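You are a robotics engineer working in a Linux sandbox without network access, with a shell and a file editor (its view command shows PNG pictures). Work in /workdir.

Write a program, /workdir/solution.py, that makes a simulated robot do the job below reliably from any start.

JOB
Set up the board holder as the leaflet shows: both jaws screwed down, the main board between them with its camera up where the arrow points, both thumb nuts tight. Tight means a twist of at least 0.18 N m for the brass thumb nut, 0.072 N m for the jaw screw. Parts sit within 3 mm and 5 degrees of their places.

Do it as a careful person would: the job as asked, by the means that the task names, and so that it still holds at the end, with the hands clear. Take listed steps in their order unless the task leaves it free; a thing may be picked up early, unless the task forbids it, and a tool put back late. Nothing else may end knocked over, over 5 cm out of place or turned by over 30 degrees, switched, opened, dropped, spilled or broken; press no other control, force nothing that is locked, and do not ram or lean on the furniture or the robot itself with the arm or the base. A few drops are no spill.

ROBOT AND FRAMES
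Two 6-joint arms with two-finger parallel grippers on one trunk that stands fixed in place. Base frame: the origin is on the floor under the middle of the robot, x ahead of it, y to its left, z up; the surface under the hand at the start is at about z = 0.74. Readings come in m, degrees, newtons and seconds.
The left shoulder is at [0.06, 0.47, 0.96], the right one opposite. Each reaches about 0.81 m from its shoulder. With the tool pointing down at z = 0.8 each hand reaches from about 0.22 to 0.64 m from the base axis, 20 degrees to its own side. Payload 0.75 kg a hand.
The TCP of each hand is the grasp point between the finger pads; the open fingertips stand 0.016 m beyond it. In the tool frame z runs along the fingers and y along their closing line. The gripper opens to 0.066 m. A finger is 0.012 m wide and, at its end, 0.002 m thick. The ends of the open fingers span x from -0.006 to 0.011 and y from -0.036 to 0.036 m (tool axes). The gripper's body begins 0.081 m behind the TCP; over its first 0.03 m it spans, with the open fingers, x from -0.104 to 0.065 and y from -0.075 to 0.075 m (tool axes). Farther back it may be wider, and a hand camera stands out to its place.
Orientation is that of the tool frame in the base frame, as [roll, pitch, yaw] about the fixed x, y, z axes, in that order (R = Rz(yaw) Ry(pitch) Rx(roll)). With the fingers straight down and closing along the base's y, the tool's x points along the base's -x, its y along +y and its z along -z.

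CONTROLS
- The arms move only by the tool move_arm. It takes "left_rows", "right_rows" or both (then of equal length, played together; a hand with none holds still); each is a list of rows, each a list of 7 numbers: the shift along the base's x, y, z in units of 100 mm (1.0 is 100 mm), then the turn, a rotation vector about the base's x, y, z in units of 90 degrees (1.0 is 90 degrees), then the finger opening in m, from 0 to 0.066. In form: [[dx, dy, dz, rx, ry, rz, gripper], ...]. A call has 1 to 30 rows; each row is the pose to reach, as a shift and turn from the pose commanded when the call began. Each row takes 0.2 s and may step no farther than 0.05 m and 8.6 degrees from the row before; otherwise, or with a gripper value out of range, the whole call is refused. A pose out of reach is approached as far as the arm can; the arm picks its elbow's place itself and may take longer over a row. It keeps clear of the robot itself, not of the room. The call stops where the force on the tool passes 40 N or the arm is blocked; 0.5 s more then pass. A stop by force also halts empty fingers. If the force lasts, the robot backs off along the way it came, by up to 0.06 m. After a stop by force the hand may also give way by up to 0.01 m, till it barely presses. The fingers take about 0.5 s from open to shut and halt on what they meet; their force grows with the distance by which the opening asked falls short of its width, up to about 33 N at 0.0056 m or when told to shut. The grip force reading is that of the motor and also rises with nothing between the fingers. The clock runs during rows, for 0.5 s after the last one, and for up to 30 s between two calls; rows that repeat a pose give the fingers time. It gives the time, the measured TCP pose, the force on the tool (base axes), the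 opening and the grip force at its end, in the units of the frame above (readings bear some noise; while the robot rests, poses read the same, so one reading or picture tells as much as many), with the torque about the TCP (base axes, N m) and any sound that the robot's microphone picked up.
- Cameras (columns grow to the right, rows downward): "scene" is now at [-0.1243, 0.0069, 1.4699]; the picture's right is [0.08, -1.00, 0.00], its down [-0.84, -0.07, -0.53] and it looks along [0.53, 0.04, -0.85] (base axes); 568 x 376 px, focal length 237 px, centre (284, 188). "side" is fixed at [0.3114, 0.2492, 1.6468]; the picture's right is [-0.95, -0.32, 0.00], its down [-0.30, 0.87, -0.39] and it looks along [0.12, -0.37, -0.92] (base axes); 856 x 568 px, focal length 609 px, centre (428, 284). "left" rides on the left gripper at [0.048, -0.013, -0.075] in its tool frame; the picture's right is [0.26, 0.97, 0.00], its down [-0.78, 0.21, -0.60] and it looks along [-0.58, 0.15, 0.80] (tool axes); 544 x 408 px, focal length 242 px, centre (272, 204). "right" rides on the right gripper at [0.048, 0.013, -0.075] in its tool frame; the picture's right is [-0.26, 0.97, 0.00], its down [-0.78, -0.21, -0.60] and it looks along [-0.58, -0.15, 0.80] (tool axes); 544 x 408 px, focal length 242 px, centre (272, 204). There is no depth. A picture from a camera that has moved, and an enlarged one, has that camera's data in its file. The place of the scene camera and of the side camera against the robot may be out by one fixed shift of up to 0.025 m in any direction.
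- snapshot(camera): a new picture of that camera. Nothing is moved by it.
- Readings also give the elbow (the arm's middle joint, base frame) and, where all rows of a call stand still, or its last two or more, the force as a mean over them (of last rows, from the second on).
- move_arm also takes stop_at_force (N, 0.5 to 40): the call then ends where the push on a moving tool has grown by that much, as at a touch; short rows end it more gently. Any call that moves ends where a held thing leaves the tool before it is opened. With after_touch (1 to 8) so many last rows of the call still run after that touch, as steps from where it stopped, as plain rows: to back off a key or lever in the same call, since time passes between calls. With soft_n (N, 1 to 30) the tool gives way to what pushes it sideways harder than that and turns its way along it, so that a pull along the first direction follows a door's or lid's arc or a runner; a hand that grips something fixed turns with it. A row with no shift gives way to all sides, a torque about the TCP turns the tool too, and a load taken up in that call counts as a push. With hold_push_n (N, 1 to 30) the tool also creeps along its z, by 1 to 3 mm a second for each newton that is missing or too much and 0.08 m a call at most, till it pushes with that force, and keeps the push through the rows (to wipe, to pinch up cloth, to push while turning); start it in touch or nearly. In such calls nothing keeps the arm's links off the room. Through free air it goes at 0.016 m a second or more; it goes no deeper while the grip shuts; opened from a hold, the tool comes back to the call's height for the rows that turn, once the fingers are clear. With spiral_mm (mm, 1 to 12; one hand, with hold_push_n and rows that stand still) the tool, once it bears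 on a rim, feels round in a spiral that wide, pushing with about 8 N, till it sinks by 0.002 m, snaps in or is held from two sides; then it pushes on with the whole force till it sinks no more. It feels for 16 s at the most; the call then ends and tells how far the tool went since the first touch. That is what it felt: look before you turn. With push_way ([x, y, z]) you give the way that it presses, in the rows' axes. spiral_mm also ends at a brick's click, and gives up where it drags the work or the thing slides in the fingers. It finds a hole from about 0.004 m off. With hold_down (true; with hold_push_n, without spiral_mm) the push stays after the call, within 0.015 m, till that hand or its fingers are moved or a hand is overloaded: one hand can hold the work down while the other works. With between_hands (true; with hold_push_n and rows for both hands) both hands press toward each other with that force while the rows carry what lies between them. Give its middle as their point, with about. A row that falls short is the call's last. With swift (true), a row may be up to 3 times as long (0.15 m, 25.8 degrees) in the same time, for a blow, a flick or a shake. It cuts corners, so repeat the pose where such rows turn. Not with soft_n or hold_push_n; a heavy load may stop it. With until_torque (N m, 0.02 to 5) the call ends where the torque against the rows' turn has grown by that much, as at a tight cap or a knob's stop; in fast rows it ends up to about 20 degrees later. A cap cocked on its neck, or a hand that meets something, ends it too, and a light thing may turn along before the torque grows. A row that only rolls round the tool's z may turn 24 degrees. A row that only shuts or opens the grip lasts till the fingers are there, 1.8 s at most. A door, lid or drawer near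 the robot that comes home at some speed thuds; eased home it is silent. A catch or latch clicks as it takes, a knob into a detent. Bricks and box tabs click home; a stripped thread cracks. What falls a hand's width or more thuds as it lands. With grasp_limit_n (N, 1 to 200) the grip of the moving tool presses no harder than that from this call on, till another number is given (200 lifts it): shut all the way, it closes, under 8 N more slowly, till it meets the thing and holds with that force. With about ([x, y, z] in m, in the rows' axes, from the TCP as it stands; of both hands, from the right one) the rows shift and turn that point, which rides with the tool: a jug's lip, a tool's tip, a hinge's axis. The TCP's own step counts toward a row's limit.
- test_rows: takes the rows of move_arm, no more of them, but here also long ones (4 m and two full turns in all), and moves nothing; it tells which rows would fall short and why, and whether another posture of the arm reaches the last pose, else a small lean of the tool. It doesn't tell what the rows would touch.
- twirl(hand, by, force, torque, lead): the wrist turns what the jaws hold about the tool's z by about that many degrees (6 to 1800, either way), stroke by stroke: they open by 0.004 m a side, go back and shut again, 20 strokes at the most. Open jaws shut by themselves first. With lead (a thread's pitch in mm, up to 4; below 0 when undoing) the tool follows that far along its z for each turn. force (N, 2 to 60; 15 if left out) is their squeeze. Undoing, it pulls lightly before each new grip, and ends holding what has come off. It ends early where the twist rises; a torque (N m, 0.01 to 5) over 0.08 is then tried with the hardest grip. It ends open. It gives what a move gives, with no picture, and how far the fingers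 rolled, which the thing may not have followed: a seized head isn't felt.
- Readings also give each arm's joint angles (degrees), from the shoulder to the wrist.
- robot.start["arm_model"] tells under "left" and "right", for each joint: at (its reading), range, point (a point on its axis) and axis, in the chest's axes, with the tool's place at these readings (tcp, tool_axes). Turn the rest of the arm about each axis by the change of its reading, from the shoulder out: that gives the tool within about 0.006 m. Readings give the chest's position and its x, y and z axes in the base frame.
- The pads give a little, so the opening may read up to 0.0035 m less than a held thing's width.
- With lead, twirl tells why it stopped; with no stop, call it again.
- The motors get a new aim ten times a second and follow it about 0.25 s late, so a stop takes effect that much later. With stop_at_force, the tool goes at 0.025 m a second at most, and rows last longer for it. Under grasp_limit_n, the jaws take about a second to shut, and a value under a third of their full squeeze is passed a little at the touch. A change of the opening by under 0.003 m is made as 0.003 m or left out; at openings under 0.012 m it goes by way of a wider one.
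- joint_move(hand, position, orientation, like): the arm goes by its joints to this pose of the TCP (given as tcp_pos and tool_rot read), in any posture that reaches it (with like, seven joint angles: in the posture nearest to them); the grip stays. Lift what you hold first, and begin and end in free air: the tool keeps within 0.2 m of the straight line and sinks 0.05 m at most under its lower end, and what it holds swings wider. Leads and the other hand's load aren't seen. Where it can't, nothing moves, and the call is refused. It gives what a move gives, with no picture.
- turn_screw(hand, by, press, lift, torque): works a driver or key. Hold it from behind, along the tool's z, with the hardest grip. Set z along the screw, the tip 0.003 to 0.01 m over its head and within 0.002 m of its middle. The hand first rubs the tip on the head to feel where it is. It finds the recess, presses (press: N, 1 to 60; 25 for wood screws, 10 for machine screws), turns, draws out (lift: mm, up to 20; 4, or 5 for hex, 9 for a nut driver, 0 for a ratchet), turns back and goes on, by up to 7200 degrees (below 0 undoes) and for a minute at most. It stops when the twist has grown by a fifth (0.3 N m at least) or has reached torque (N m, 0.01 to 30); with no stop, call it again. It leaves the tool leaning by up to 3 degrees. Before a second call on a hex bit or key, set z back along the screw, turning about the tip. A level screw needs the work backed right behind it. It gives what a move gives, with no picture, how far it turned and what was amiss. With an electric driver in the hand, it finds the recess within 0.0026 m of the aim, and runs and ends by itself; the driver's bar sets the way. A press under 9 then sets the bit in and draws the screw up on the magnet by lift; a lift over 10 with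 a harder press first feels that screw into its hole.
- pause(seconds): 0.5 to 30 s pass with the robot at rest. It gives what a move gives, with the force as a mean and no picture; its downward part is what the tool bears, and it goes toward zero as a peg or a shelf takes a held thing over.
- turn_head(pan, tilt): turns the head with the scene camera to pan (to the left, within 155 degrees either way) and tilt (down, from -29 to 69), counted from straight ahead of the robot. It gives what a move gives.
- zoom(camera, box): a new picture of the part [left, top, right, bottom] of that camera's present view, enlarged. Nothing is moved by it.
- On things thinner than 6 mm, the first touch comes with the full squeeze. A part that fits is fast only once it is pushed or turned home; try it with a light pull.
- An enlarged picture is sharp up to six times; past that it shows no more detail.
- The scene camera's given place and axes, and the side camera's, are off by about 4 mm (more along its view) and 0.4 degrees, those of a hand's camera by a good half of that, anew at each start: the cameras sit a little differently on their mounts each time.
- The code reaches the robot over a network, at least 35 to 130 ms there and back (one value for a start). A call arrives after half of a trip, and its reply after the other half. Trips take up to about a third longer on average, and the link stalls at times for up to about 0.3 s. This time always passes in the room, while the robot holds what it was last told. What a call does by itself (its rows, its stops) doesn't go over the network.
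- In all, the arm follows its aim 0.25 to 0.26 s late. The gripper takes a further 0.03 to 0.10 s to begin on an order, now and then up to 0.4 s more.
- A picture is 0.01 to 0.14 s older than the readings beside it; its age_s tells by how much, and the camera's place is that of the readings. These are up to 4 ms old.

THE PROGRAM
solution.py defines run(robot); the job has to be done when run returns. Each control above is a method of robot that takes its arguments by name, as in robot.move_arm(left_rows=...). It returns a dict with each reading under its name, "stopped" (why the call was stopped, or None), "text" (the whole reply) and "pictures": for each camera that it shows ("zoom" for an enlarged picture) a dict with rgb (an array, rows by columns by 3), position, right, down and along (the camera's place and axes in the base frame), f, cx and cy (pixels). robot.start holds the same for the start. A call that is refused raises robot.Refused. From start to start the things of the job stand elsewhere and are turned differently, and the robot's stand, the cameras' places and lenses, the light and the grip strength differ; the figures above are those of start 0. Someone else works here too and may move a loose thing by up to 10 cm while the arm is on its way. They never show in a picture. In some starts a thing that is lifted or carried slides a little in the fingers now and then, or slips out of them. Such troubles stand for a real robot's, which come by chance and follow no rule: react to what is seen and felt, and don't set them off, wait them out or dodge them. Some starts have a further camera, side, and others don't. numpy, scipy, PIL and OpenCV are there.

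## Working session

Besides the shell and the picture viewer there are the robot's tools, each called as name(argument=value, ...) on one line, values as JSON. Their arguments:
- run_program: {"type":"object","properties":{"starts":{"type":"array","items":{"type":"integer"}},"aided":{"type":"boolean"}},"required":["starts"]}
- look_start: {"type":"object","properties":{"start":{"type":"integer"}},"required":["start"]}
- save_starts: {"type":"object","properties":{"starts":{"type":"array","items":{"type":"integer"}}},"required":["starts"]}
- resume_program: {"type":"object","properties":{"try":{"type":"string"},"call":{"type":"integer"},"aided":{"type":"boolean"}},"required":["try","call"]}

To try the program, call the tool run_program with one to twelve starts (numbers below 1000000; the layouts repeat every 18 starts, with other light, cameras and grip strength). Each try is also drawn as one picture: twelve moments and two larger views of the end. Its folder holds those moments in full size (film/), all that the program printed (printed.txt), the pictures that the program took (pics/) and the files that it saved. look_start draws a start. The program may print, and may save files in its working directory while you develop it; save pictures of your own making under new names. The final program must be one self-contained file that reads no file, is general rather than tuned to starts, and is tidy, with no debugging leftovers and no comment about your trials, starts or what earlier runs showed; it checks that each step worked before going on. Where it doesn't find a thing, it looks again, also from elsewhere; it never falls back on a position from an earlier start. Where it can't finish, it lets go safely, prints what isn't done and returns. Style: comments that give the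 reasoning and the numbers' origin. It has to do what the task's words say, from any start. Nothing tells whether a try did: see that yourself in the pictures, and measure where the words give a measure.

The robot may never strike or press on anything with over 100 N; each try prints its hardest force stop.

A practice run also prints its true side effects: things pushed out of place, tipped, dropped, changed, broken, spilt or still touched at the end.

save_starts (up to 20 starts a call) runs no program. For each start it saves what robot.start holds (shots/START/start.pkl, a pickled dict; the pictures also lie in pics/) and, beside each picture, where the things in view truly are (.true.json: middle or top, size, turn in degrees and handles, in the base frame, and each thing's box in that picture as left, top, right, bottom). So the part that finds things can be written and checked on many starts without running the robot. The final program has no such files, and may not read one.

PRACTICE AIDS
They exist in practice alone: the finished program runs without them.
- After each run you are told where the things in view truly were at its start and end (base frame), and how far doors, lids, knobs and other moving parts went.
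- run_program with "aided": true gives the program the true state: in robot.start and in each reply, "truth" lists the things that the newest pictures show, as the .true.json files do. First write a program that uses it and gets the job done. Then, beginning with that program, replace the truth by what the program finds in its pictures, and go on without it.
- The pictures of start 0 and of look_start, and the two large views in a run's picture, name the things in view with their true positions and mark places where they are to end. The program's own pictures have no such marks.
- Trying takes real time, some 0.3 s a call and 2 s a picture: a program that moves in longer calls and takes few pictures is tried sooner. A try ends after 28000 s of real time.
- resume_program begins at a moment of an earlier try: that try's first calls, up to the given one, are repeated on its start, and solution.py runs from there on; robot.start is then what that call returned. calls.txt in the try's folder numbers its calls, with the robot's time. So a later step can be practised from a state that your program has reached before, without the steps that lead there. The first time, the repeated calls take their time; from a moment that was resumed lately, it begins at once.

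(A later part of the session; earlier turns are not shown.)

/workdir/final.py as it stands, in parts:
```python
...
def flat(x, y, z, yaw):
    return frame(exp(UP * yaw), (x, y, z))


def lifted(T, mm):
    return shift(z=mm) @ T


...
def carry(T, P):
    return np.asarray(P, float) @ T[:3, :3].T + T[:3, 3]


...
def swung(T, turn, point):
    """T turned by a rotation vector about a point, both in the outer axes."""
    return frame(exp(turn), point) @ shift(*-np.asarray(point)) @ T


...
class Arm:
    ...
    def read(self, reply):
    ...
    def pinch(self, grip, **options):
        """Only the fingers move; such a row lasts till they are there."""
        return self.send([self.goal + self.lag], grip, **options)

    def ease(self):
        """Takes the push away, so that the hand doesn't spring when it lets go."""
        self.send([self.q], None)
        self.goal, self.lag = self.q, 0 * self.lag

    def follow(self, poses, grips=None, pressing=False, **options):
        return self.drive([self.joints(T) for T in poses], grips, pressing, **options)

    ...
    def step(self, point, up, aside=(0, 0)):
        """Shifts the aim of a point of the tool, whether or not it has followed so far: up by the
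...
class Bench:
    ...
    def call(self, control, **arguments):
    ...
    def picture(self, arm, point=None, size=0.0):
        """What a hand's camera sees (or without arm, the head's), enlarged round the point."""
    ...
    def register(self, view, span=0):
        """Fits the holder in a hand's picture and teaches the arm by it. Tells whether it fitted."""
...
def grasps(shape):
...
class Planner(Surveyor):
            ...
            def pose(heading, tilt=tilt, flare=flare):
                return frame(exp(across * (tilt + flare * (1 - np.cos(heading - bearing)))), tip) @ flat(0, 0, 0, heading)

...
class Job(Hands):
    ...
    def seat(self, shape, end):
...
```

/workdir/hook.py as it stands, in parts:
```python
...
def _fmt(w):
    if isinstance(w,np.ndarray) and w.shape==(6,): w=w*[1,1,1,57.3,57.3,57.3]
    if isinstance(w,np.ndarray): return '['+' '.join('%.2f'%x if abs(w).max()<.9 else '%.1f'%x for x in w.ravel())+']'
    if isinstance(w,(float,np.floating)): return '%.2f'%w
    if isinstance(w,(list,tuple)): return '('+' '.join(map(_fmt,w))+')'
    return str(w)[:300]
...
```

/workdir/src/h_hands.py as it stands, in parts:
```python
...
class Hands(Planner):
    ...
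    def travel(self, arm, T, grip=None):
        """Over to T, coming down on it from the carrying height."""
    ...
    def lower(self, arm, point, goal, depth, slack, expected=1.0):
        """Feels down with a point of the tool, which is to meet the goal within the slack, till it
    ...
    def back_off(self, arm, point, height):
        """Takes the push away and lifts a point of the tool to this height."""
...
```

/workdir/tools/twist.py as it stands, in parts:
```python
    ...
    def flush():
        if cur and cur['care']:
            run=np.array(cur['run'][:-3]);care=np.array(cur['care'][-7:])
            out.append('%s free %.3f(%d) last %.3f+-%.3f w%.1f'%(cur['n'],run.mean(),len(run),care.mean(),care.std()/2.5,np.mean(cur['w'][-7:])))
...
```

```bash
cd /workdir; cat src/g_plan.py
```

```text
# ----------------------------------------------------------------------------------------------
# Planning: which arm takes a part how, so that both ends of its way are in reach and clear
# ----------------------------------------------------------------------------------------------

CARRY = 60.0   # parts travel this high: just over the studs, so that one that slips out falls little
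NEAREST = 176.0, 805.0   # test_rows: the robot keeps its grippers ahead of this x, less so above this z
HEADINGS = rad(np.arange(-180, 180, 15))
LEANS = rad([0, 10, 20, 28, 35, 41, 47, -15, -28, -36, -43])


def pinch_pose(x, y, low, high, heading, lean):
    """The tool pose with the fingers' lowest corner at the height low, and with the middle of what
    they cover from there up to high at x, y."""
    R = posture(0, lean)
    root, tip = finger_corners(1, 0, -10), finger_corners(1, 0, TIP[2])
    path = np.array([root[0], tip[0], tip[1], root[1]]) @ R.T
    edge = np.vstack([np.linspace(a, b, 50) for a, b in zip(path, path[1:])])
    bottom = edge[:, 2].min()
    covered = edge[edge[:, 2] < bottom + 0.7 * (high - low), 0]
    return flat(x, y, low, heading) @ frame(R, (-(covered.min() + covered.max()) / 2, 0, -bottom))


class Grasp:
    """The tool's pose on a part, the part's width there, the opening to come in with, and a cost."""

    def __init__(self, pose, width, opening, cost=0.0):
        self.pose, self.width, self.opening, self.cost = pose, width, opening, cost


@functools.lru_cache(None)
def grasps(shape):
    quarters = [(k * np.pi / 2, k % 2) for k in range(4)]
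    if shape is JAW:
        # By its upper half, to stay over the rails. Reach is gained by taking it off its middle.
        ways = [(0, 0)] + [(lean, back) for lean in [*LEANS[1:], *rad([51, 55])] for back in (0, 10, 18, 24)]
        return [Grasp(flat(0, 0, 0, heading) @ pinch_pose(-back * np.sign(lean), 0, 6, JAW_HIGH, 0, lean),
                      60 - 2 * odd, OPEN, (back / 20) ** 4 + back / 40 - 0.3 * odd)
                for heading, odd in quarters for lean, back in ways]
    if shape is BOARD:   # by its camera block, since the sheet is too thin to pinch off the mat
        return [Grasp(pinch_pose(30, 0, 1, 4.2, heading, lean), 16, 26 - 2 * odd, 0.8 * odd + (lean / 0.6) ** 2)
                for heading, odd in quarters for lean in LEANS]
    if shape is NUT:
        return [Grasp(pinch_pose(0, 0, 5, NUT_HIGH, 0, lean), 2 * NUT_R, 40) for lean in LEANS]
    if shape is DRIVER:
        def across(along, heading, lean, roll, past):
            pose = frame(exp([rad(roll), 0, 0]) @ posture(heading, rad(lean)), carry(laid(0, 0, 0), UP * along))
            return inv(laid(0, 0, 0)) @ pose @ shift(*UP * past - TIP)

        # The first hold is the one to work with: 40 degrees off its axis is the least that keeps the gripper
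        # off the mat, and the camera still sees the tip. The rest only carry it. Close to the trunk the hand
        # has to roll away from that, and closer still there is only room to take the shaft.
        tilts = [(lean, 0) for lean in (-20, 0, 20, 38)] + [(lean, roll) for lean in (0, 25) for roll in (-30, -20, 20, 30)]
        return ([Grasp(frame(posture(0, rad(40)), UP * 65) @ shift(*UP * 12 - TIP), 34.5, 50)]
                + [Grasp(across(73, heading, lean, roll, 10 - abs(roll) / 5), 35, 45, abs(roll) / 15)
                   for lean, roll in tilts for heading in (0, np.pi)]
                + [Grasp(across(30, heading, lean, roll, 3), 6, 21, 4)
                   for heading, lean in ((0, 18), (np.pi, -5)) for roll in (-34, -24, 24, 34)])
    ways = [Grasp(frame(posture(0, lean), UP * (SHANK + 1.5)) @ shift(*UP * 4 - TIP), 2 * HEAD_R, 19) for lean in LEANS]
    # One that lies has to be taken at a slant, from behind its head, if it is to be set upright. The
    # other holds, by the head or by the shank, only serve to lay it down where that can be done.
    down = lying(0, 0, 0)
    for along, radius, leans in ((SHANK + 1.5, HEAD_R, (0, 20, 34, 38, 42, 46)), (7, SHANK_R, (-15, 0, 15))):
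        for heading, lean in [(np.pi, lean) for lean in leans] + [(0, lean) for lean in leans if lean < 30]:
            pose = pinch_pose(carry(down, UP * along)[0], 0, TABLE + 0.2, TABLE + 2 * radius, heading, rad(lean))
            ways.append(Grasp(inv(down) @ pose, 2 * radius, 2 * radius + 10, 1.0 * (lean < 30)))
    return ways


def aliases(shape, pose):
    """The poses that a round part might as well be said to have."""
    if shape not in (NUT, SCREW, DRIVER):
        return [pose]
    if tilt_of(pose) < 0.5:
        return [flat(*pose[:3, 3], heading) for heading in HEADINGS]
    axis = pose[:3, 2]
    level = unit(np.cross(UP, axis))
    return [frame(np.c_[np.cross(k * level, axis), k * level, axis], pose[:3, 3]) for k in (1, -1)]


class Seat:
    """Where a part is to go. Its point meets the mouth of the seat so far (entry) over its final
    pose. The mouth belongs to the guide; a seat on the mat has none. A screw may be let go well inside
    its hole: it slides down the rest (slack) by itself."""

    def __init__(self, shape, pose, guide=None, entry=0.0, point=(0, 0, 0), cost=0.0):
        self.pose, self.guide, self.entry, self.point, self.cost = pose, guide, entry, np.array(point, float), cost
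        self.slack = 6.0 if shape is SCREW and guide else 0.0
        self.poses = aliases(shape, lifted(pose, self.slack))


class Planner(Surveyor):
    mishaps = ()   # the arm and the pose of each failed try at the present step

    def room(self, T, opening, but=None):
        """How near the fingers, and how near the rest of the gripper, come to anything."""
        solids = gripper(round(opening))
        fingers, body = solids[0:3:2], solids[1:4:2] + solids[4:]
        tips, floor = lowest(fingers, T), TABLE
        if but in self.loose and norm((but.pose - T)[:2, 3]) < 90:   # where it seems sunk into the mat, so is the mat
            floor = np.clip(lowest(but.shape.solids, but.pose), TABLE - 4, TABLE)
        near, far = 6.0 if tips > floor - 0.5 else 0.0, min(20.0, lowest(body, T) - floor)
        for thing in self.obstacles(but):
            if far > 0:
                beside = [s for s in thing.shape.solids if carry(thing.pose, s.points)[:, 2].max() > tips + 0.5]
                near = clearance(fingers, T, beside, thing.pose, near)
                far = clearance(body, T, thing.shape.solids, thing.pose, far)
        return near, far

    def effort(self, arm, T, opening, thing, quick=False):
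        """What it costs to work at T: strain, lean, a grazing view of the fingertips, a posture
        that has failed here before, and little room."""
        q = arm.outline(T)
        cost = arm.strain(q)
        if cost < np.inf:
            sight = deg(np.arcsin(unit(carry(T, arm.eye[:3, 3]) - carry(T, TIP))[2]))
            cost += 0.2 * arm.strain(arm.outline(lifted(T, CARRY))) + (1 + T[2, 2]) * 4 + short(sight, 40, 16)
            if thing.shape is SCREW and carry(T, TIP)[2] > TABLE + 12:
                # Seen from straight above, its head hides its tip; seen side on, its swing doesn't show.
                cost += short(90 - sight, 22, 6) + short(sight, 20, 3)
            cost += sum(2.5 for failed, F in self.mishaps if failed is arm and norm((F - T)[:2, 3]) < 60
                        and np.trace(F[:3, :3].T @ T[:3, :3]) > 1 + 2 * np.cos(rad(25)))
        if cost < np.inf and T[0, 3] < NEAREST[0] + 230:   # the robot goes by its own readings here
            x, _, z = carry(arm.chain(q)[0], np.vstack([solid.points for solid in gripper(round(opening))])).T
            ahead = (x - NEAREST[0] + np.maximum(z - NEAREST[1], 0) / 2).min()
            cost += np.inf if ahead < 0 else short(ahead, 34, 10)
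        if cost < np.inf and not quick:
            near, far = self.room(T, opening, thing)
            near = 6.0 if thing.shape is BOARD else near   # these fingers stay within its outline
            cost += np.inf if near < 0.7 or far < 3 else short(near, 5, 2) + short(far, 16, 5)
        return cost

    def cheapest(self, arm, grasp, thing, poses, extras=0.0, quick=False):
        """The least cost of having a part at one of these poses in this grasp, and which pose that is."""
        extras, best = np.broadcast_to(extras, len(poses)), (np.inf, 0)
        rough = extras + [self.effort(arm, pose @ grasp.pose, grasp.opening, thing, True) for pose in poses]
        for k in np.argsort(rough):
            if rough[k] >= best[0]:
                break
            cost = rough[k] if quick else extras[k] + self.effort(arm, poses[k] @ grasp.pose, grasp.opening, thing)
            best = min(best, (cost, k))
        return best

    def options(self, thing, poses, among=None, quick=False):
        """That for each arm and grasp that can have the part there."""
        ways = {key: self.cheapest(*key, thing, poses, quick=quick)
                for key in among or [(arm, grasp) for arm in self.arms for grasp in grasps(thing.shape)]}
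        return {key: way for key, way in ways.items() if way[0] < np.inf}

    @staticmethod
    def pair(take, put):
        """The cheapest way from one table of options to another: cost, arm, grasp and alias."""
        return min([(take[key][0] + put[key][0] + key[1].cost, *key, take[key][1]) for key in take if key in put],
                   key=lambda way: way[0], default=(np.inf, None, None, 0))

    def way_in(self, arm, seat, among=None):
        """The best way to seat the part as it sits in the fingers: its cost, the seat's pose that it
        goes by, and the part's. That may tilt a little, since the part can swing between the pads
        and rights itself once it is let go; on the mat a screw may even be left to topple."""
        thing, ways = arm.held, []
        step = rad((2.0, 4.0, 7.0, 30.0)[2 * (seat.guide is None) + (thing.shape is SCREW)])
        for pose in among or seat.poses:
            for k in np.arange(-3, 3.1, 0.25 if thing.shape is DRIVER else 1):
                tilted = swung(pose, (pose @ inv(arm.hold))[:3, 1] * k * step, carry(pose, seat.point))
                rise = 0.0 if seat.guide else TABLE - lowest(thing.shape.solids, tilted)
                ways.append((2.0 * k * k, pose, lifted(tilted, rise)))
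        extras, poses, tilted = zip(*ways)
        cost, k = self.cheapest(arm, Grasp(inv(arm.hold), arm.width, arm.opening), thing, tilted, extras)
        return cost, poses[k], lifted(tilted[k], -seat.slack)

    def spots(self, thing, apart):
        """Places on the mat with room for a part, those first that lie between the arms."""
        radius, found = thing.shape.solids[0].radius, []
        mat = cv2.erode(self.chart.mat, disc(max(radius + 5, 30)))
        solids = [(s, inv(other.pose)) for other in self.obstacles(thing) for s in other.shape.solids]
        for xy in corners(np.arange(250, 620, 10), np.arange(-260, 261, 10), (TABLE + 2,)):
            free = min(s.distance(carry(back, xy)) for s, back in solids) - radius
            if mat[Chart.cells(xy[:2])] and free > 0:
                found.append((norm(xy[:2] - (400, 0)) - 8 * min(free, 30), xy[:2]))
        spots = []
        for _, xy in sorted(found, key=lambda entry: entry[0]):
            if all(norm(xy - other) > apart for other in spots):
                spots.append(xy)
        return spots[:round((180 / apart) ** 2)]

    def halts(self, thing):
        """Seats at which a part may be put down to be taken anew, by the other hand if need be."""
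        shape, seats = thing.shape, []
        for x, y in self.spots(thing, 28 if shape is DRIVER else 42):   # its slanting hold fits in few places
            for yaw in {NUT: (0,), DRIVER: HEADINGS}.get(shape, HEADINGS[::2]):
                pose = {SCREW: lying, DRIVER: laid}[shape](x, y, yaw) if shape in (SCREW, DRIVER) else flat(x, y, TABLE, yaw)
                free = min(clearance(shape.solids[:3 if shape is DRIVER else 1], pose, other.shape.solids, other.pose, 25)
                           for other in self.obstacles(thing))
                seats += [Seat(shape, pose, cost=3 + 2 * (shape is SCREW) + short(free, 25, 12))] * bool(free > 8)
        for jaw in self.fitted if shape is SCREW else ():
            if jaw.shape is JAW and not self.screw_in(jaw, thing):
                seats.append(self.hole(jaw, 3))
        return seats

    def screw_in(self, jaw, but=None):
        mouth = carry(jaw.pose, (HOLE_X - JAW_X, 0, JAW_HIGH))
        return any(thing.shape is SCREW and thing is not but and norm(thing.middle - mouth) < 12 for thing in self.things)

    def hole(self, jaw, cost=0.0):
        """A screw slides down its hole till its tip is 0.8 into the plate."""
        x = np.sign((inv(self.holder.pose) @ jaw.pose)[0, 3]) * HOLE_X
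        return Seat(SCREW, self.holder.pose @ shift(x, 0, PLATE - 0.8), jaw, JAW_HIGH + 0.8, cost=cost)

    def plan(self, things, seat):
        """The part to take and the first leg of its way to the seat: arm, grasp, alias and seat."""
        ways, further = [], 30 if any(arm.held for arm in self.arms) else 80   # what a second halt is taken to cost
        for thing in things:
            work = grasps(thing.shape)[0]   # only the driver is ever in hand already, and then in this hold
            take = ({(arm, work): (0.0, 0) for arm in self.arms if arm.held}
                    or self.options(thing, aliases(thing.shape, thing.pose)))
            put = ({(arm, work): self.stance(arm, thing, inv(work.pose), seat) for arm in self.arms}
                   if thing.shape is DRIVER and seat.guide else self.options(thing, seat.poses))
            cost, *leg = self.pair(take, put)
            ways.append((cost, thing, *leg, seat, take, {key: way for key, way in put.items() if way[0] < np.inf}))
        for _, thing, *_, take, put in list(ways) if min(way[0] for way in ways) > 7 else ():
            def through(halt, quick):
                there = self.options(thing, halt.poses, {**take, **put}, quick)
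                cost, *leg = self.pair(take, there)
                return cost + halt.cost + min(self.pair(there, put)[0], further), thing, *leg, halt
            halts = sorted(self.halts(thing) if put else [], key=lambda halt: through(halt, True)[0])
            for count, halt in enumerate(halts):   # the quick costs are the least that the full ones can be
                best = min(way[0] for way in ways)
                if count > 40 + len(halts) / 8 or through(halt, True)[0] >= best:
                    break
                if best > further or self.options(thing, halt.poses, put):
                    ways.append(through(halt, False))
        best = min(ways, key=lambda way: way[0])
        if best[0] == np.inf:
            self.doubts += [thing.middle for thing in things] * 2
            raise Trouble("no hand can take it there")
        self.note("plan", best[0], best[2].side, best[3].width, best[5] is seat)
        return best[1:6]

    def arcs(self, arm, thing, pose, opening, step, lengths):
        """The cost, length and first and last heading of each clockwise arc, so many steps long, through
        which the arm can take the hand; pose gives the hand's pose for a heading."""
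        headings = rad(np.arange(360, 0, -step))
        poses = [pose(heading) for heading in headings]
        costs = np.array([self.effort(arm, T, opening, thing) for T in poses] * 2)
        rolls = np.array([arm.outline(T)[5] if cost < np.inf else 0 for T, cost in zip(poses, costs)] * 2)
        for first, heading in enumerate(headings):
            for length in lengths:
                run = slice(first, first + length + 1)
                if costs[run].max() < np.inf and np.abs(np.diff(rolls[run])).max() < 1:
                    yield (costs[run].mean() + costs[run].max()) / 2, length, heading, heading - rad(length * step)

    def sweep(self, thing, low, high, opening):
        """The arm, lean and falling headings for turning a part: half a turn if the arm allows it.
        A leaning hand has to swing round the part, which makes for shorter strokes."""
        ways = [(cost + 30 / length, arm, lean, *ends) for arm in self.arms for lean in LEANS
                for cost, length, *ends in self.arcs(arm, thing, functools.partial(
                    pinch_pose, *thing.pose[:2, 3], low, high, lean=lean), opening, 10, range(3, 19))]
        if not ways:
            raise Trouble("no hand can turn it")
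        best = min(ways, key=lambda way: way[0])
        self.note("sweep", best[0], best[1].side, deg(best[2:]))
        return best[1:]

    def stance(self, arm, driver, hold, seat):
        """The cost of working the driver in this hold, its pose at each heading, and the first and
        last heading. Its blades fit once in a quarter turn, so a stroke has to be longer than that.
        To that end it may tilt a little: away from the shoulder, to keep the wrist bent, or toward
        it, for reach, and then the more (flare) the farther the hand has swung to the side."""
        tip, ways = seat.pose[:3, 3], [(np.inf, None, 0.0, 0.0)]
        across, bearing = unit(np.cross(tip - arm.shoulder, UP)), np.arctan2(*(tip - arm.shoulder)[1::-1])
        for tilt, flare in rad([(0, 0), (-4, 0), (4, 0), (-7, 0), (7, 0), (10, 0), (0, 8), (0, 16), (3, 12), (3, 20)]):
            def pose(heading, tilt=tilt, flare=flare):
                return frame(exp(across * (tilt + flare * (1 - np.cos(heading - bearing)))), tip) @ flat(0, 0, 0, heading)

            for cost, length, *ends in self.arcs(arm, driver, lambda h: pose(h) @ inv(hold), 36, 5, range(16, 25)):
                tilts = deg([tilt_of(pose(heading)) for heading in np.linspace(*ends, 5)])
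                cost += np.mean((tilts / 4) ** 2 + (tilts / 7) ** 4) + (24 - length) ** 2 / 3 + 25 * (length < 20)
                ways.append((cost, pose, *ends))
        return min(ways, key=lambda way: way[0])

    def route(self, arm, T):
        """Joint angles from here to T, with the shoulder raised on the way as far as is needed."""
        def room(q):
            hand = arm.truly(q)[0]
            loads = [(gripper(round(arm.grip if arm.held is None else arm.width)), hand)]
            loads += [(arm.held.shape.solids, hand @ arm.hold)] if arm.held else []
            return min([lowest(solids, pose) - TABLE for solids, pose in loads]
                       + [clearance(solids, pose, thing.shape.solids, thing.pose, ample + 3)
                          for solids, pose in loads for thing in self.obstacles(arm.held)])

        # The hand sags up to 14 mm from its way where the wrist turns far, as it does to set the driver upright.
        start, end, ample = arm.q, arm.joints(T), 30.0 if arm.held and arm.held.shape is DRIVER else 13.0
        need = min(room(start), room(end), ample + 3) - 3
        along = np.linspace(0, 1, int(np.max(deg(np.abs(end - start)) / (4, 4, 4, 7, 7, 7))) + 3)[1:]
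        along = (along + (1 - np.cos(np.pi * along)) / 2) / 2   # gently off and gently to rest
        for lift in rad([0, 4, 8, 11, 14, 22, 32]):
            path = start + np.outer(along, end - start)
            path[:, 1] -= lift * np.sin(np.pi * along) ** 2 / np.maximum(np.sin(np.pi * along), 1e-9) ** 1.3
            if all(room(q) >= need for q in path):
                return list(path)
        raise Trouble("the %s arm finds no free way" % arm.side)

    def note(self, *words, **more):
        pass
```

```bash
cd /workdir; cat src/c_parts.py; cat src/e_bench.py
```

```text
# ----------------------------------------------------------------------------------------------
# The parts and the gripper, measured in close-ups. Each part stands on its own z = 0.
# ----------------------------------------------------------------------------------------------

TABLE = 740.0                  # height of the bench, from the task
PLATE, JAW_HIGH = 13.8, 12.0   # top of the holder's plate; thickness of a jaw
STUD_X, STUD_TOP, HOLE_X = 60.0, 41.0, 88.0
JAW_X = 69.0                   # a seated jaw's middle; its holes lie 9 inward and 19 outward of that
DECK = PLATE + JAW_HIGH        # what the board, the nuts and the screws' heads come to lie on
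BRACKET = 4.0                  # height of the jaws' brackets
NUT_R, NUT_HIGH, NUT_START = 14.0, 13.0, 33.0   # it slides down its stud that far before it bites
SHANK, HEAD, SHANK_R, HEAD_R = 18.0, 4.0, 2.5, 4.5
BLOCK_HIGH, BLOCK_X, BLOCK_SEAT = 16.0, 18.0, 4.4   # the screws' tips stand that high in their block
REST_HIGH = 11.0               # a white block that the board may lie on or lean against
TIP = np.array([2.5, 0.0, 16.0])   # midway between the fingertips, in the tool frame


def holder_shape():
    """The bolted base, with x along its arrow."""
    s = Shape("holder")
    s.solids.append(Solid(corners((-104, 104), (-45, 45), (0, PLATE))))
    for k in (1, -1):
        side, end = np.array([0, k, 0]), np.array([k, 0, 0])
        # The plate's far edge counts only from over 33 degrees up; lower, the rail hides it.
        for y, z, *edge in ((44.9, PLATE, side, DARK, unit(UP + 0.65 * side), side),
                            (44.9, 0, side - UP, DARK, side), (36.65, 17.8, side, LIGHT),
                            (32.4, 17.8, -side, LIGHT, UP, -side)):
            s.line((-97, k * y, z), (97, k * y, z), *edge, n=50)
        for y0, y1 in ((-45, -14), (14, 45)):
            s.line((k * 103.9, y0, PLATE), (k * 103.9, y1, PLATE), end, DARK, UP, end)
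            s.line((k * 103.9, y0, 0), (k * 103.9, y1, 0), end - UP, DARK, end)
        s.solids.append(Solid(corners((-100, 100), (k * 32, k * 36.6), (PLATE, 17.8))))
        s.circle(k * HOLE_X, 0, PLATE, 2.72, DARK)
        s.post(k * STUD_X, 0, 3, PLATE + 2, STUD_TOP - 2, LIGHT, 8)
        s.circle(k * STUD_X, 0, STUD_TOP, 2, ANY, 10)
        s.box(sorted((k * 103, k * 126)), (-12, 12), (0, 3), DARK, crease=None, foot=False, inset=2)
        s.circle(k * 116, 0, 6.4, 4.55, LIGHT)
    s.patch([(-13.6, -4.6), (0, -4.6), (0, -11), (13.85, 0), (0, 11), (0, 4.6), (-13.6, 4.6)], 14.1, WARM)
    s.patch([(82, -44.5), (98.7, -40.9), (82, -37.3)], 14.1, WARM)
    return s


def jaw_shape():
    """A jaw, with x from its brackets toward its screw hole."""
    s = Shape("jaw", 1.5)
    s.box((-29, 29), (-30, 30), (0, JAW_HIGH), BLUE)
    s.circle(STUD_X - JAW_X, 0, JAW_HIGH, 3.5, DARK, 20)
    s.circle(HOLE_X - JAW_X, 0, JAW_HIGH, 2.9, DARK, 20)
    for k in (1, -1):
        s.solids.append(Solid(corners((-26.5, -15), (k * 15.5, k * 27), (JAW_HIGH, JAW_HIGH + BRACKET))))
    return s


def board_shape():
    """The main board, with x toward its camera: the sheet, two shields, camera, chip and socket."""
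    s = Shape("board", 1.5)
    s.box((-50, 50), (-22, 22), (0, 1), GREEN, crease=None, inset=3)
    for xs, ys, top, kind in (((-30, -8), (-16, 16), 2.4, BARE), ((-4, 14), (-1, 17), 2.4, BARE),
                              ((22, 38), (-8, 8), 4.2, DARK), ((-3, 9), (-17, -6), 1.8, DARK),
                              ((-41, -35), (-12, 12), 1.5, DARK)):
        s.box(xs, ys, (1, top), kind, crease=None, foot=kind == DARK)
    return s


def nut_shape():
    s = Shape("thumb nut", rough=0.5)
    # The knurl's ribs reach the full radius; the rims average 0.42 less.
    s.rim(NUT_HIGH, NUT_R - 0.42, 1, WARM, ANY, 56)
    s.rim(0, NUT_R - 0.42, -1, WARM, None, 56)
    s.post(0, 0, NUT_R - 0.1, 0, NUT_HIGH, WARM, 6)
    s.circle(0, 0, NUT_HIGH, 3.28, ANY, 12)
    return s


def screw_shape():
    """A screw, standing on its tip. Bright steel mirrors its surroundings, so any edge counts."""
    s = Shape("screw", rough=0.15)
    s.post(0, 0, SHANK_R, 0.5, SHANK, ANY, 16)
    s.post(0, 0, HEAD_R, SHANK, SHANK + HEAD - 1, ANY, 3)
    s.rim(SHANK, HEAD_R, -1, ANY, None, 20)
    s.circle(0, 0, SHANK + HEAD - 1, HEAD_R, ANY, 20)   # the foot of the chamfer
    s.circle(0, 0, SHANK + HEAD, 3.65, ANY, 20)         # the flat top, round the recess
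    s.circle(0, 0, SHANK + HEAD, 2.87, ANY, 20)
    s.rim(0.3, SHANK_R - 0.2, -1, ANY, None, 12)
    return s


def block_shape():
    s = Shape("block", 1.5)
    s.box((-35, 35), (-14, 14), (0, BLOCK_HIGH), LIGHT, foot=False)
    return s


def driver_shape():
    """The stubby driver, standing on its tip: a black point, and a black handle with a red collar and
    cap, whose section is a rounded square. The bright shaft between them shows no edges."""
    s, circle = Shape("driver", rough=0.45), ring(0, 0, 0, 1, 48)
    square = circle / norm(circle, 2.7, 1, True) * (0.96, 1, 0)
    point = [0, 1.5, 4, 15.5], [0.9, 2.05, 2.95, 2.95]   # heights and half widths
    handle = ([42.9, 44, 46.3, 48.5, 52, 56.4, 60.4, 64.4, 74.4, 85.4, 88.4, 91.4, 93.9, 95.4],
              [9, 12.8, 13.9, 13.3, 12.6, 13.3, 15.1, 16.3, 17, 17.1, 16.7, 14.1, 10, 2.7])
    for section, profile, joints, kinds in ((square, handle, (54.8, 87), (WARM, DARK, WARM)),
                                            (circle[::2], point, (15.5,), (DARK,))):
        zs = np.unique([*joints, *np.arange(profile[0][0], profile[0][-1] + 0.1, 1.5)])
        P = np.interp(zs, *profile)[:, None, None] * section + zs[:, None, None] * UP
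        out = s.skin(P, np.array(kinds)[np.searchsorted(joints, zs)])
        for k, way in zip(np.searchsorted(zs, joints), (UP, -UP)):   # where one colour meets the next
            s.add(P[k], np.cross(UP, out[k]), way, kinds[0], out[k])
    for section, profile, rings in ((square[::4], handle, (56, 66, 87, 93.5)), (square[::6], handle, (44, 56)),
                                    (circle[::8], point, (1.5, 44))):
        s.solids.append(Solid(np.vstack([np.interp(z, *profile) * section + UP * z for z in rings])))
    s.radius = 55.0   # so that close-ups take in the point
    return s


def trunk_shape():
    """The robot's own slab, which overhangs the bench. The cameras put its front at 182, give or take 4."""
    s = Shape()
    s.solids.append(Solid(corners((100, 186), (-560, 560), (TABLE, 850))))
    return s


def finger_corners(k, opening, z):
    """Section of a finger at z, down to 26 behind its tip. The pads toe in by 5.8 degrees."""
    t = (TIP[2] - z) / 26
    xs, ys = (-2.5 - 9.45 * t, 7.5 + 4.65 * t), opening / 2 + np.array([-0.2 + 2.65 * t, 1.5 + 12.55 * t])
    return np.array([[xs[i], k * ys[j], z] for i, j in ((0, 0), (1, 0), (1, 1), (0, 1))])


def fingers_shape(opening):
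    s = Shape()
    for k in (1, -1):
        tip, root = finger_corners(k, opening, TIP[2]), finger_corners(k, opening, -10)
        faces = unit(np.cross(np.roll(tip, -1, 0) - tip, root - tip))
        faces *= np.sign(((tip - np.r_[tip, root].mean(0)) * faces).sum(1))[:, None]
        for i in range(4):
            a, b = faces[i], faces[i - 1]
            s.line(tip[i], root[i], a + b, DARK, a, b, n=24)
            s.line(tip[i], root[i], a + b, DARK, b, a, n=24)
            s.line(tip[i], tip[(i + 1) % 4], UP + a, DARK, a, UP, n=3 if i % 2 else 10)
        s.solids.append(Solid(np.r_[tip, root]))
    return s


@functools.lru_cache(None)
def gripper(opening):
    """Fingers with their roots, rail, motor and the two camera housings, in the tool frame."""
    solids = []
    for k in (1, -1):
        ys = k * (opening / 2 + np.array([4.5, 26.5]))
        solids.append(Solid(np.r_[finger_corners(k, opening, TIP[2]), finger_corners(k, opening, -28)]))
        solids.append(Solid(np.r_[finger_corners(k, opening, -26), corners((-28, 24), ys, (-36, -50)),
                                  corners((-20, 20), ys, (-72,))]))
    return solids + [Solid(corners(*box)) for box in (
        ((-24, 24), (-75, 75), (-98, -72)), ((-32, 32), (-30, 30), (-200, -98)),
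        ((45, 65), (-24, 24), (-90, -68)), ((-104, -50), (-24, 24), (-125, -81)))]


HOLDER, JAW, BOARD, NUT, SCREW, BLOCK, DRIVER = (make() for make in (
    holder_shape, jaw_shape, board_shape, nut_shape, screw_shape, block_shape, driver_shape))
# ----------------------------------------------------------------------------------------------
# The bench: what lies where, and looking at it
# ----------------------------------------------------------------------------------------------

AGREE = 0.68   # share of a shape's edges that must show; a right fit has 0.75 to 1, a wrong one 0.5


class Thing:
    def __init__(self, shape, pose, base=None):
        self.shape, self.pose, self.base = shape, pose, base   # base: the thing that it stands in

    @property
    def middle(self):
        return carry(self.pose, self.shape.solids[0].middle)


TRUNK = Thing(trunk_shape(), np.eye(4))


def reaches(view, mm, distance):
    """Shrinking searches, in pixels, that begin with so many mm at this distance."""
    first = max(4.0, mm * view.f / distance)
    return np.geomspace(first, 2, int(np.log2(first)) + 2).round()


def zoom_box(lens, P, size):
    """The box of a picture that holds so many mm round P (camera axes); None for all of it."""
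    scale = np.clip(lens.size[1] / lens.f * P[2] / size, 1, 6)
    half = lens.size / scale / 2
    middle = np.clip(lens.pixel(P), half, lens.size - half)
    return np.r_[middle - half, middle + half].round().astype(int).tolist() if scale > 1.15 else None


class Bench:
    def __init__(self, robot):
        self.robot, self.holder = robot, None
        self.fitted, self.loose, self.clutter = [], [], []   # on the holder; to be fetched; in the way
        self.arms = [Arm(self, side) for side in ("left", "right")]
        self.head, self.head_shift = None, np.eye(4)

    @property
    def things(self):
        return [self.holder] * bool(self.holder) + self.fitted + self.loose + self.clutter

    def fitted_at(self, shape, end):
        """The part of a shape that is fitted at this end of the holder, if any."""
        back = inv(self.holder.pose)
        return next((thing for thing in self.fitted if thing.shape is shape and end * (back @ thing.pose)[0, 3] > 0), None)

    def obstacles(self, but):
        return [thing for thing in self.things + [TRUNK] if thing is not but]

    def mounted(self, thing):
        return thing.base in [self.holder, *self.fitted]

    def call(self, control, **arguments):
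        try:
            reply = getattr(self.robot, control)(**arguments)
        except self.robot.Refused as refusal:
            raise Trouble("a call was refused: %s" % refusal) from None
        for arm in self.arms if "left_tcp_pos" in reply else ():
            arm.read(reply)
        return reply

    def shoot(self, camera, box):
        if box is None:
            return View(self.call("snapshot", camera=camera)["pictures"][camera])
        return View(self.call("zoom", camera=camera, box=box)["pictures"]["zoom"])

    def picture(self, arm, point=None, size=0.0):
        """What a hand's camera sees (or without arm, the head's), enlarged round the point."""
        if arm is None:
            P = carry(inv(self.head_shift @ self.head.told), point)
            view = self.shoot("scene", zoom_box(self.head, P, size))
            view.told = self.head_shift @ view.told
            return view
        view = self.shoot(arm.side, None if point is None else
                          zoom_box(arm.lens, carry(inv(arm.pose @ arm.eye), point), size))
        view.arm = arm
        view.blockers = [(solid, inv(arm.eye), 0.5) for solid in gripper(round(arm.width))[:4]]
        return view

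    def hiders(self, view, but):
        back = inv(view.camera)
        return [(solid, back @ thing.pose, 1.2) for thing in [TRUNK, self.holder, *self.fitted, *self.loose]
                if thing and thing is not but for solid in thing.shape.solids]

    def register(self, view, span=0):
        """Fits the holder in a hand's picture and teaches the arm by it. Tells whether it fitted."""
        arm, place = view.arm, self.holder.pose
        guess, hiders = inv(view.camera) @ place, self.hiders(view, self.holder)
        H = np.kron(np.eye(2), view.camera[:3, :3].T) @ arm.sensitivity(place[:3, 3])
        prior = guess, np.linalg.inv(4 * H @ arm.P @ H.T)
        if span:
            seen = seek(view, HOLDER, guess, span, prior, hiders)
        else:
            seen = fit(view, HOLDER, guess, reaches(view, 3.0, 110), prior, hiders)
        good = seen.share > AGREE and seen.count > (50 if span else 25)
        if good:
            arm.learn(seen, place)
        return good

    def match(self, view, thing, mm, turn, wide=0.0, axes=None, pose=None):
        """Fits a thing that lies within about so many mm and radians, along and about these axes,
        of where it is thought to be; with wide, it is first sought that many mm around."""
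        back, pose = inv(view.camera), thing.pose if pose is None else pose
        guess, hiders = back @ pose, self.hiders(view, thing)
        axes = back @ (shift(*pose[:3, 3]) if axes is None else axes)
        lever = about(guess[:3, 3], axes[:3, 3])
        prior, distance = (guess, lever.T @ spread(mm, turn, axes[:3, :3]) @ lever), max(guess[2, 3], 60)
        if wide:
            seen = seek(view, thing.shape, guess, min(120, wide * view.f / distance), prior, hiders)
        else:
            seen = fit(view, thing.shape, guess, reaches(view, 1.5 * np.max(mm), distance), prior, hiders)
        seen.view, seen.place, seen.good = view, view.camera @ seen.pose, seen.share > AGREE and seen.count > 20
        return seen

    def relocate(self, thing, pose):
        """Moves a thing, and with it what stands in it."""
        for other in self.loose:
            if other.base is thing:
                other.pose = pose @ inv(thing.pose) @ other.pose
        thing.pose = pose

    def recognise(self, view, thing, guesses, mm, turn, axes=None):
        """The best fit from several guesses at a thing's pose."""
        return max((self.match(view, thing, mm, turn, axes=axes, pose=guess) for guess in guesses), key=Fit.worth)
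```

```bash
cd /workdir; cat runs/118*/cycles.txt | cut -c1-330; cat runs/117*/cycles.txt 2>/dev/null | cut -c1-330; grep -n "" runs/115_start126/calls.txt | sed -n 215,232p | cut -c1-200
```

```text
plain ok off[0.3 -1.7 4.3] [([0.485, 0.041, 0.762], 0), ([0.485, 0.059, 0.768], 1)] -> 
plain ok off[-0.8 -0.1 4.5] [([0.485, 0.041, 0.762], 0), ([0.485, 0.061, 0.768], 1)] -> 
plain ok off[-1.7 2.9 1.7] [([0.485, 0.042, 0.762], 0), ([0.484, 0.061, 0.766], 1)] -> 
plain ok off[-0.4 0.7 1.4] [([0.485, 0.041, 0.762], 0), ([0.485, 0.06, 0.766], 2)] -> 
plain ok off[-1.2 1.4 1.6] [([0.485, 0.042, 0.762], 0), ([0.485, 0.06, 0.765], 1)] -> 
plain ok off[-0.3 1.4 0.2] [([0.485, 0.042, 0.762], 0), ([0.485, 0.06, 0.764], 0)] -> 
plain ok off[-0.26 0.86 -0.41] [([0.485, 0.041, 0.762], 0), ([0.485, 0.06, 0.764], 0)] -> 
plain ok off[-1.0 0.5 3.2] [([0.485, 0.042, 0.762], 0), ([0.484, 0.061, 0.767], 1)] -> 
plain ok off[-1.3 -0.6 4.9] [([0.485, 0.041, 0.762], 0), ([0.484, 0.06, 0.769], 1)] -> 
plain ok off[-1.2 1.6 2.7] [([0.485, 0.042, 0.762], 0), ([0.484, 0.062, 0.766], 0)] -> 
plain ok off[1.1 -0.3 4.8] [([0.485, 0.042, 0.762], 0), ([0.486, 0.06, 0.769], 1)] -> 
plain ok off[-1.2 2.2 1.8] [([0.485, 0.041, 0.762], 0), ([0.485, 0.06, 0.765], 2)] -> 
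plain BAD off[-1.6 1.2 5.0] [([0.485, 0.042, 0.762], 0), ([0.484, 0.062, 0.769], 0)] -> [('r jaw', [0.485, 0.041, 0.762], 0)]
215:215 205.0 s move_arm
216:216 205.8 s move_arm
217:217 206.6 s move_arm
218:218 207.4 s move_arm
219:219 208.1 s move_arm
220:220 208.9 s move_arm
221:221 209.7 s move_arm
222:222 210.5 s move_arm
223:223 211.4 s move_arm
224:224 212.9 s move_arm
225:225 213.0 s snapshot
226:226 213.1 s zoom
227:227 214.3 s move_arm
228:228 214.4 s snapshot
229:229 214.5 s zoom
230:230 215.5 s move_arm
231:231 215.6 s snapshot
232:232 215.7 s zoom
```

```bash
cd /workdir; cat > probe.py <<'EOF'
def probe(job,arm,seat):
    R=job.robot;rng=np.random.default_rng(int(time.time()));t0=time.time()
    arm.read(R.start);arm.goal,arm.lag=arm.q,np.zeros(6);arm.commanded=arm.told[:3,:3];arm.grip=0
    job.register(job.picture(arm));screw=arm.held;arm.pinch(12.5);arm.held=None
    job.loose.remove(screw);screw.pose=seat.pose;screw.base=seat.guide;job.fitted.append(screw)
    heading=rad(-75);out=open('/workdir/cycles_all.txt','a')
    def truth():
        R.zoom(camera=arm.side,box=[0,0,544,408]) if False else job.call('snapshot',camera=arm.side)
        return [(t['name'][-5:],[round(c*1000) for c in t['centre']],t['tilt']) for t in TRUTH if 'jaw' in t['name'] and norm(np.array(t['centre'][:2])*1000-seat.pose[:2,3])<60]
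    def pop():
        L=open('/workdir/queue.txt').read().splitlines()
        if not L: return None
        open('/workdir/queue.txt','w').write(''.join(l+'\n' for l in L[1:]));w=L[0].split();return w[0],*map(float,w[1:])
    T=flat(*seat.pose[:3,3],heading)@grasps(SCREW)[1].pose
    job.travel(arm,lifted(T,12),19);job.register(job.picture(arm));job.register(job.picture(arm))
    out.write('--- new\n')
    while time.time()-t0<500:
        job_=pop()
        if not job_: return
        kind,dx,dy,drop=job_
        for _ in range(3):
            arm.go(lifted(T,5));job.lower(arm,TIP,carry(T,TIP),-0.6,0.8,-1);arm.pinch(0)
            if 7<arm.width<8.5: break
            arm.pinch(19);arm.go(lifted(T,12));job.register(job.picture(arm))
        else: out.write('no grip\n');return
        z0=carry(arm.pose,TIP);job.back_off(arm,TIP,z0[2]+drop+1.5);job.lower(arm,TIP,z0+UP*(drop+0.8),0,1,-9)
        for _ in range(2): arm.step(TIP,0,0.7*(np.array([dx,dy])-(carry(arm.pose,TIP)-z0)[:2]))
        if kind=='touch': job.lower(arm,TIP,np.r_[carry(arm.pose,TIP)[:2],z0[2]],2.5,1,2)
        arm.ease();off=carry(arm.pose,TIP)-z0;before=truth();mid=''
        if kind=='soft': arm.pinch(0,grasp_limit_n=2);job.call('pause',seconds=0.5);arm.pinch(19,grasp_limit_n=200)
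        elif kind=='narrow': arm.pinch(11.5);mid=truth();arm.pinch(19)
        else: arm.pinch(19)
        after=truth();s=[t for t in after if t[0]=='screw']
        ok=len(s)==1 and abs(s[0][1][2]-764)<1.5 and abs(s[0][1][0]-485)<1.5 and abs(s[0][1][1]-60)<1.5
        out.write('%d %s %s off%s %s -> %s %s\n'%(time.time()-t0,kind,'ok' if ok else 'BAD',_fmt(off),[t[1:] for t in before],mid and [t[1:] for t in mid],[t[1:] for t in after]));out.flush()
        if not ok: return
EOF
python - <<'EOF'
L=[]
for k in range(6):
    L+=['plain -1.5 2 5','plain 1.5 2 5','plain -1.5 -2 6','plain -2.5 0.5 6']
open('/workdir/queue.txt','w').write('\n'.join(L)+'\n')
EOF
rm -f cycles_all.txt
```

```text
(no output)
```

resume_program(try="115_start126", call=222, aided=true)

```text
start 126: the program ran to its end; ended at 235 s after 31 calls; force stops 1, the hardest at 40 N; side effects: none; picture: runs/119_start126/film.png
truly, at the start (base frame, m): blue holder jaw middle [0.502, 0.169, 0.748], turned 127.0 degrees; blue holder jaw middle [0.485, -0.205, 0.748], turned 13.0 degrees; green main board middle [0.334, 0.076, 0.742], turned -103.0 degrees; jaw screw middle [0.42, 0.205, 0.755], turned -90.0 degrees; jaw screw middle [0.42, 0.169, 0.755], turned -90.0 degrees; brass thumb nut middle [0.412, -0.186, 0.746], turned -58.0 degrees; brass thumb nut middle [0.444, -0.313, 0.746], turned 1.0 degrees; stubby screwdriver middle [0.328, 0.217, 0.756], turned -102.0 degrees
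truly, at the end (base frame, m): blue holder jaw middle [0.491, 0.038, 0.766], turned 46.0 degrees; blue holder jaw middle [0.485, -0.097, 0.762], turned -90.0 degrees; green main board middle [0.334, 0.076, 0.742], turned -103.0 degrees; jaw screw middle [0.505, 0.052, 0.765], turned 154.0 degrees; jaw screw middle [0.42, 0.169, 0.755], turned -90.0 degrees; brass thumb nut middle [0.412, -0.186, 0.746], turned -58.0 degrees; brass thumb nut middle [0.444, -0.313, 0.746], turned 1.0 degrees; stubby screwdriver middle [0.328, 0.217, 0.756], turned -102.0 degrees; leaflet middle [0.748, -0.066, 0.873], turned -100.0 degrees; yellow screwdriver middle [0.367, -0.735, 0.81], turned 137.0 degrees
```

```bash
cd /workdir; cat cycles_all.txt
```

```text
--- new
no grip
```

```bash
cd /workdir; python - <<'EOF'
s=open('probe.py').read()
s=s.replace("job.register(job.picture(arm));screw=arm.held;arm.pinch(12.5);arm.held=None\n",
"""job.register(job.picture(arm));screw=arm.held
    z=carry(arm.pose,TIP);arm.step(TIP,0,(1,-1.2));job.lower(arm,TIP,z+(1,-1.2,-4.5),0,1,-9);arm.ease()
    arm.pinch(12.5);arm.held=None
""")
s=s.replace("out.write('--- new\\n')","out.write('--- new %s\\n'%truth())")
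open('probe.py','w').write(s)
EOF
```

```text
(no output)
```

resume_program(try="115_start126", call=222, aided=true)

```text
start 126: the program ran to its end; ended at 395 s after 242 calls; force stops 5, the hardest at 40 N; side effects: bh screw0 is still touched; picture: runs/120_start126/film.png
truly, at the start (base frame, m): blue holder jaw middle [0.502, 0.169, 0.748], turned 127.0 degrees; blue holder jaw middle [0.485, -0.205, 0.748], turned 13.0 degrees; green main board middle [0.334, 0.076, 0.742], turned -103.0 degrees; jaw screw middle [0.42, 0.205, 0.755], turned -90.0 degrees; jaw screw middle [0.42, 0.169, 0.755], turned -90.0 degrees; brass thumb nut middle [0.412, -0.186, 0.746], turned -58.0 degrees; brass thumb nut middle [0.444, -0.313, 0.746], turned 1.0 degrees; stubby screwdriver middle [0.328, 0.217, 0.756], turned -102.0 degrees
truly, at the end (base frame, m): blue holder jaw middle [0.485, 0.042, 0.762], turned 90.0 degrees; blue holder jaw middle [0.485, -0.097, 0.762], turned -90.0 degrees; green main board middle [0.334, 0.076, 0.742], turned -103.0 degrees; jaw screw middle [0.485, 0.06, 0.764], turned -118.0 degrees; jaw screw middle [0.42, 0.169, 0.755], turned -90.0 degrees; brass thumb nut middle [0.412, -0.186, 0.746], turned -58.0 degrees; brass thumb nut middle [0.444, -0.313, 0.746], turned 1.0 degrees; stubby screwdriver middle [0.328, 0.217, 0.756], turned -102.0 degrees; leaflet middle [0.748, -0.066, 0.873], turned -100.0 degrees; yellow screwdriver middle [0.367, -0.735, 0.81], turned 137.0 degrees
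^^^^^^^^^^^^
  File "/workdir/src/h_hands.py", line 16, in check
    raise Trouble("the %s arm was stopped: %s" % (arm.side, reply["stopped"]))
<run_path>.Trouble: the left arm was stopped: stopped in row 1 (left hand): the force on the tool passed its limit at 40 N (the readings are from after the stop); the commanded pose is now the measured one
```

```bash
cd /workdir; cat cycles_all.txt
```

```text
--- new
no grip
--- new [('r jaw', [485, 42, 762], 0), ('screw', [485, 60, 764], 0)]
22 plain ok off[0.3 0.2 4.1] [([485, 41, 762], 0), ([486, 59, 768], 1)] ->  [([485, 41, 762], 0), ([485, 60, 764], 0)]
32 plain ok off[-0.3 1.0 0.5] [([485, 42, 762], 0), ([485, 60, 764], 0)] ->  [([485, 42, 762], 0), ([485, 60, 764], 0)]
41 plain ok off[-0.9 1.5 2.3] [([485, 42, 762], 0), ([484, 62, 766], 0)] ->  [([485, 42, 762], 0), ([485, 60, 764], 0)]
50 plain ok off[-1.0 1.7 1.7] [([485, 42, 762], 0), ([484, 61, 766], 1)] ->  [([485, 42, 762], 0), ([485, 60, 764], 0)]
60 plain ok off[-0.33 0.50 -0.01] [([485, 42, 762], 0), ([485, 60, 764], 0)] ->  [([485, 42, 762], 0), ([485, 60, 764], 0)]
68 plain ok off[0.3 -1.6 8.8] [([485, 41, 762], 0), ([486, 59, 774], 0)] ->  [([485, 41, 762], 0), ([485, 60, 764], 0)]
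80 plain ok off[-1.2 1.1 4.7] [([485, 42, 762], 0), ([484, 62, 768], 1)] ->  [([485, 42, 762], 0), ([485, 60, 764], 0)]
91 plain ok off[-0.2 0.6 1.1] [([485, 42, 762], 0), ([485, 60, 764], 0)] ->  [([485, 42, 762], 0), ([485, 60, 764], 0)]
101 plain ok off[0.0 0.3 1.1] [([485, 42, 762], 0), ([485, 60, 764], 0)] ->  [([485, 42, 762], 0), ([485, 60, 764], 0)]
110 plain ok off[0.05 0.05 0.48] [([485, 42, 762], 0), ([485, 60, 764], 0)] ->  [([485, 42, 762], 0), ([485, 60, 764], 0)]
120 plain ok off[-0.18 0.20 0.21] [([485, 42, 762], 0), ([485, 60, 764], 0)] ->  [([485, 42, 762], 0), ([485, 60, 764], 0)]
130 plain ok off[0.03 0.33 0.38] [([485, 42, 762], 0), ([485, 60, 764], 0)] ->  [([485, 42, 762], 0), ([485, 60, 764], 0)]
```

```bash
cd /workdir; python - <<'EOF'
s=open('probe.py').read()
s=s.replace("z0=carry(arm.pose,TIP);job.back_off(arm,TIP,z0[2]+drop+1.5);",
"""z0=carry(arm.pose,TIP);P=arm.pose;arm.follow([swung(lifted(P,z),UP*rad(a),seat.pose[:3,3]) for z,a in((0,7),(0.3,14),(1,21),(3,21),(5,14),(6,7),(7,0))])
        job.back_off(arm,TIP,z0[2]+drop+1.5);""")
s=s.replace("""        for _ in range(2): arm.step(TIP,0,0.7*(np.array([dx,dy])-(carry(arm.pose,TIP)-z0)[:2]))
""","""        for _ in range(3): arm.step(TIP,0,0.7*(np.array([dx,dy])-(carry(arm.pose,TIP)-z0)[:2]))
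        pre=truth()[-1][1]
""")
s=s.replace("mid=''","mid=[(0,pre)]").replace("[t[1:] for t in after]))","'' if ok else [t[1:] for t in after]))")
open('probe.py','w').write(s)
L=[]
for k in range(10):
    L+=['plain -1.5 2 7','plain 1.5 2 7','plain -1.5 -2 7','plain -2.5 0.5 7']
open('/workdir/queue.txt','w').write('\n'.join(L)+'\n')
EOF
rm cycles_all.txt
```

```text
(no output)
```

resume_program(try="115_start126", call=222, aided=true)

```text
start 126: the program ran to its end; ended at 269 s after 77 calls; force stops 0; side effects: none; picture: runs/121_start126/film.png
truly, at the start (base frame, m): blue holder jaw middle [0.502, 0.169, 0.748], turned 127.0 degrees; blue holder jaw middle [0.485, -0.205, 0.748], turned 13.0 degrees; green main board middle [0.334, 0.076, 0.742], turned -103.0 degrees; jaw screw middle [0.42, 0.205, 0.755], turned -90.0 degrees; jaw screw middle [0.42, 0.169, 0.755], turned -90.0 degrees; brass thumb nut middle [0.412, -0.186, 0.746], turned -58.0 degrees; brass thumb nut middle [0.444, -0.313, 0.746], turned 1.0 degrees; stubby screwdriver middle [0.328, 0.217, 0.756], turned -102.0 degrees
truly, at the end (base frame, m): blue holder jaw middle [0.487, 0.041, 0.766], turned 79.0 degrees; blue holder jaw middle [0.485, -0.097, 0.762], turned -90.0 degrees; green main board middle [0.334, 0.076, 0.742], turned -103.0 degrees; jaw screw middle [0.492, 0.06, 0.765], turned -125.0 degrees; jaw screw middle [0.42, 0.169, 0.755], turned -90.0 degrees; brass thumb nut middle [0.412, -0.186, 0.746], turned -58.0 degrees; brass thumb nut middle [0.444, -0.313, 0.746], turned 1.0 degrees; stubby screwdriver middle [0.328, 0.217, 0.756], turned -102.0 degrees; leaflet middle [0.748, -0.066, 0.873], turned -100.0 degrees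; yellow screwdriver middle [0.367, -0.735, 0.81], turned 137.0 degrees
```

```bash
cd /workdir; cut -c1-200 cycles_all.txt
```

```text
--- new [('r jaw', [485, 42, 762], 0), ('screw', [485, 60, 764], 0)]
25 plain ok off[-0.5 0.4 9.7] [([485, 42, 762], 0), ([485, 61, 773], 0)] -> [([484, 62, 771],)] 
38 plain ok off[1.2 -1.6 8.5] [([485, 41, 762], 0), ([486, 59, 772], 1)] -> [([485, 62, 769],)] 
52 plain BAD off[2.2 -2.2 11.7] [([485, 41, 762], 0), ([487, 59, 776], 3)] -> [([484, 59, 770],)] [([487, 41, 766], 0), ([492, 60, 765], 0)]
```

```bash
cd /workdir; python - <<'EOF'
s=open('probe.py').read()
s=s.replace("for _ in range(3): arm.step(TIP,0,0.7*(np.array([dx,dy])-(carry(arm.pose,TIP)-z0)[:2]))","arm.step(TIP,0,np.array([dx,dy])-(carry(arm.pose,TIP)-z0)[:2])")
s=s.replace("if kind=='touch': job.lower(arm,TIP,np.r_[carry(arm.pose,TIP)[:2],z0[2]],2.5,1,2)","if kind=='touch': job.lower(arm,TIP,np.r_[carry(arm.pose,TIP)[:2],z0[2]],0.5,1,2.5)")
open('probe.py','w').write(s)
L=[]
for k in range(12):
    L+=['touch -1.5 2 5','touch 2.5 1 5','touch -1.5 -2 5','touch -2.5 0.5 5']
open('/workdir/queue.txt','w').write('\n'.join(L)+'\n')
EOF
rm cycles_all.txt
```

```text
(no output)
```

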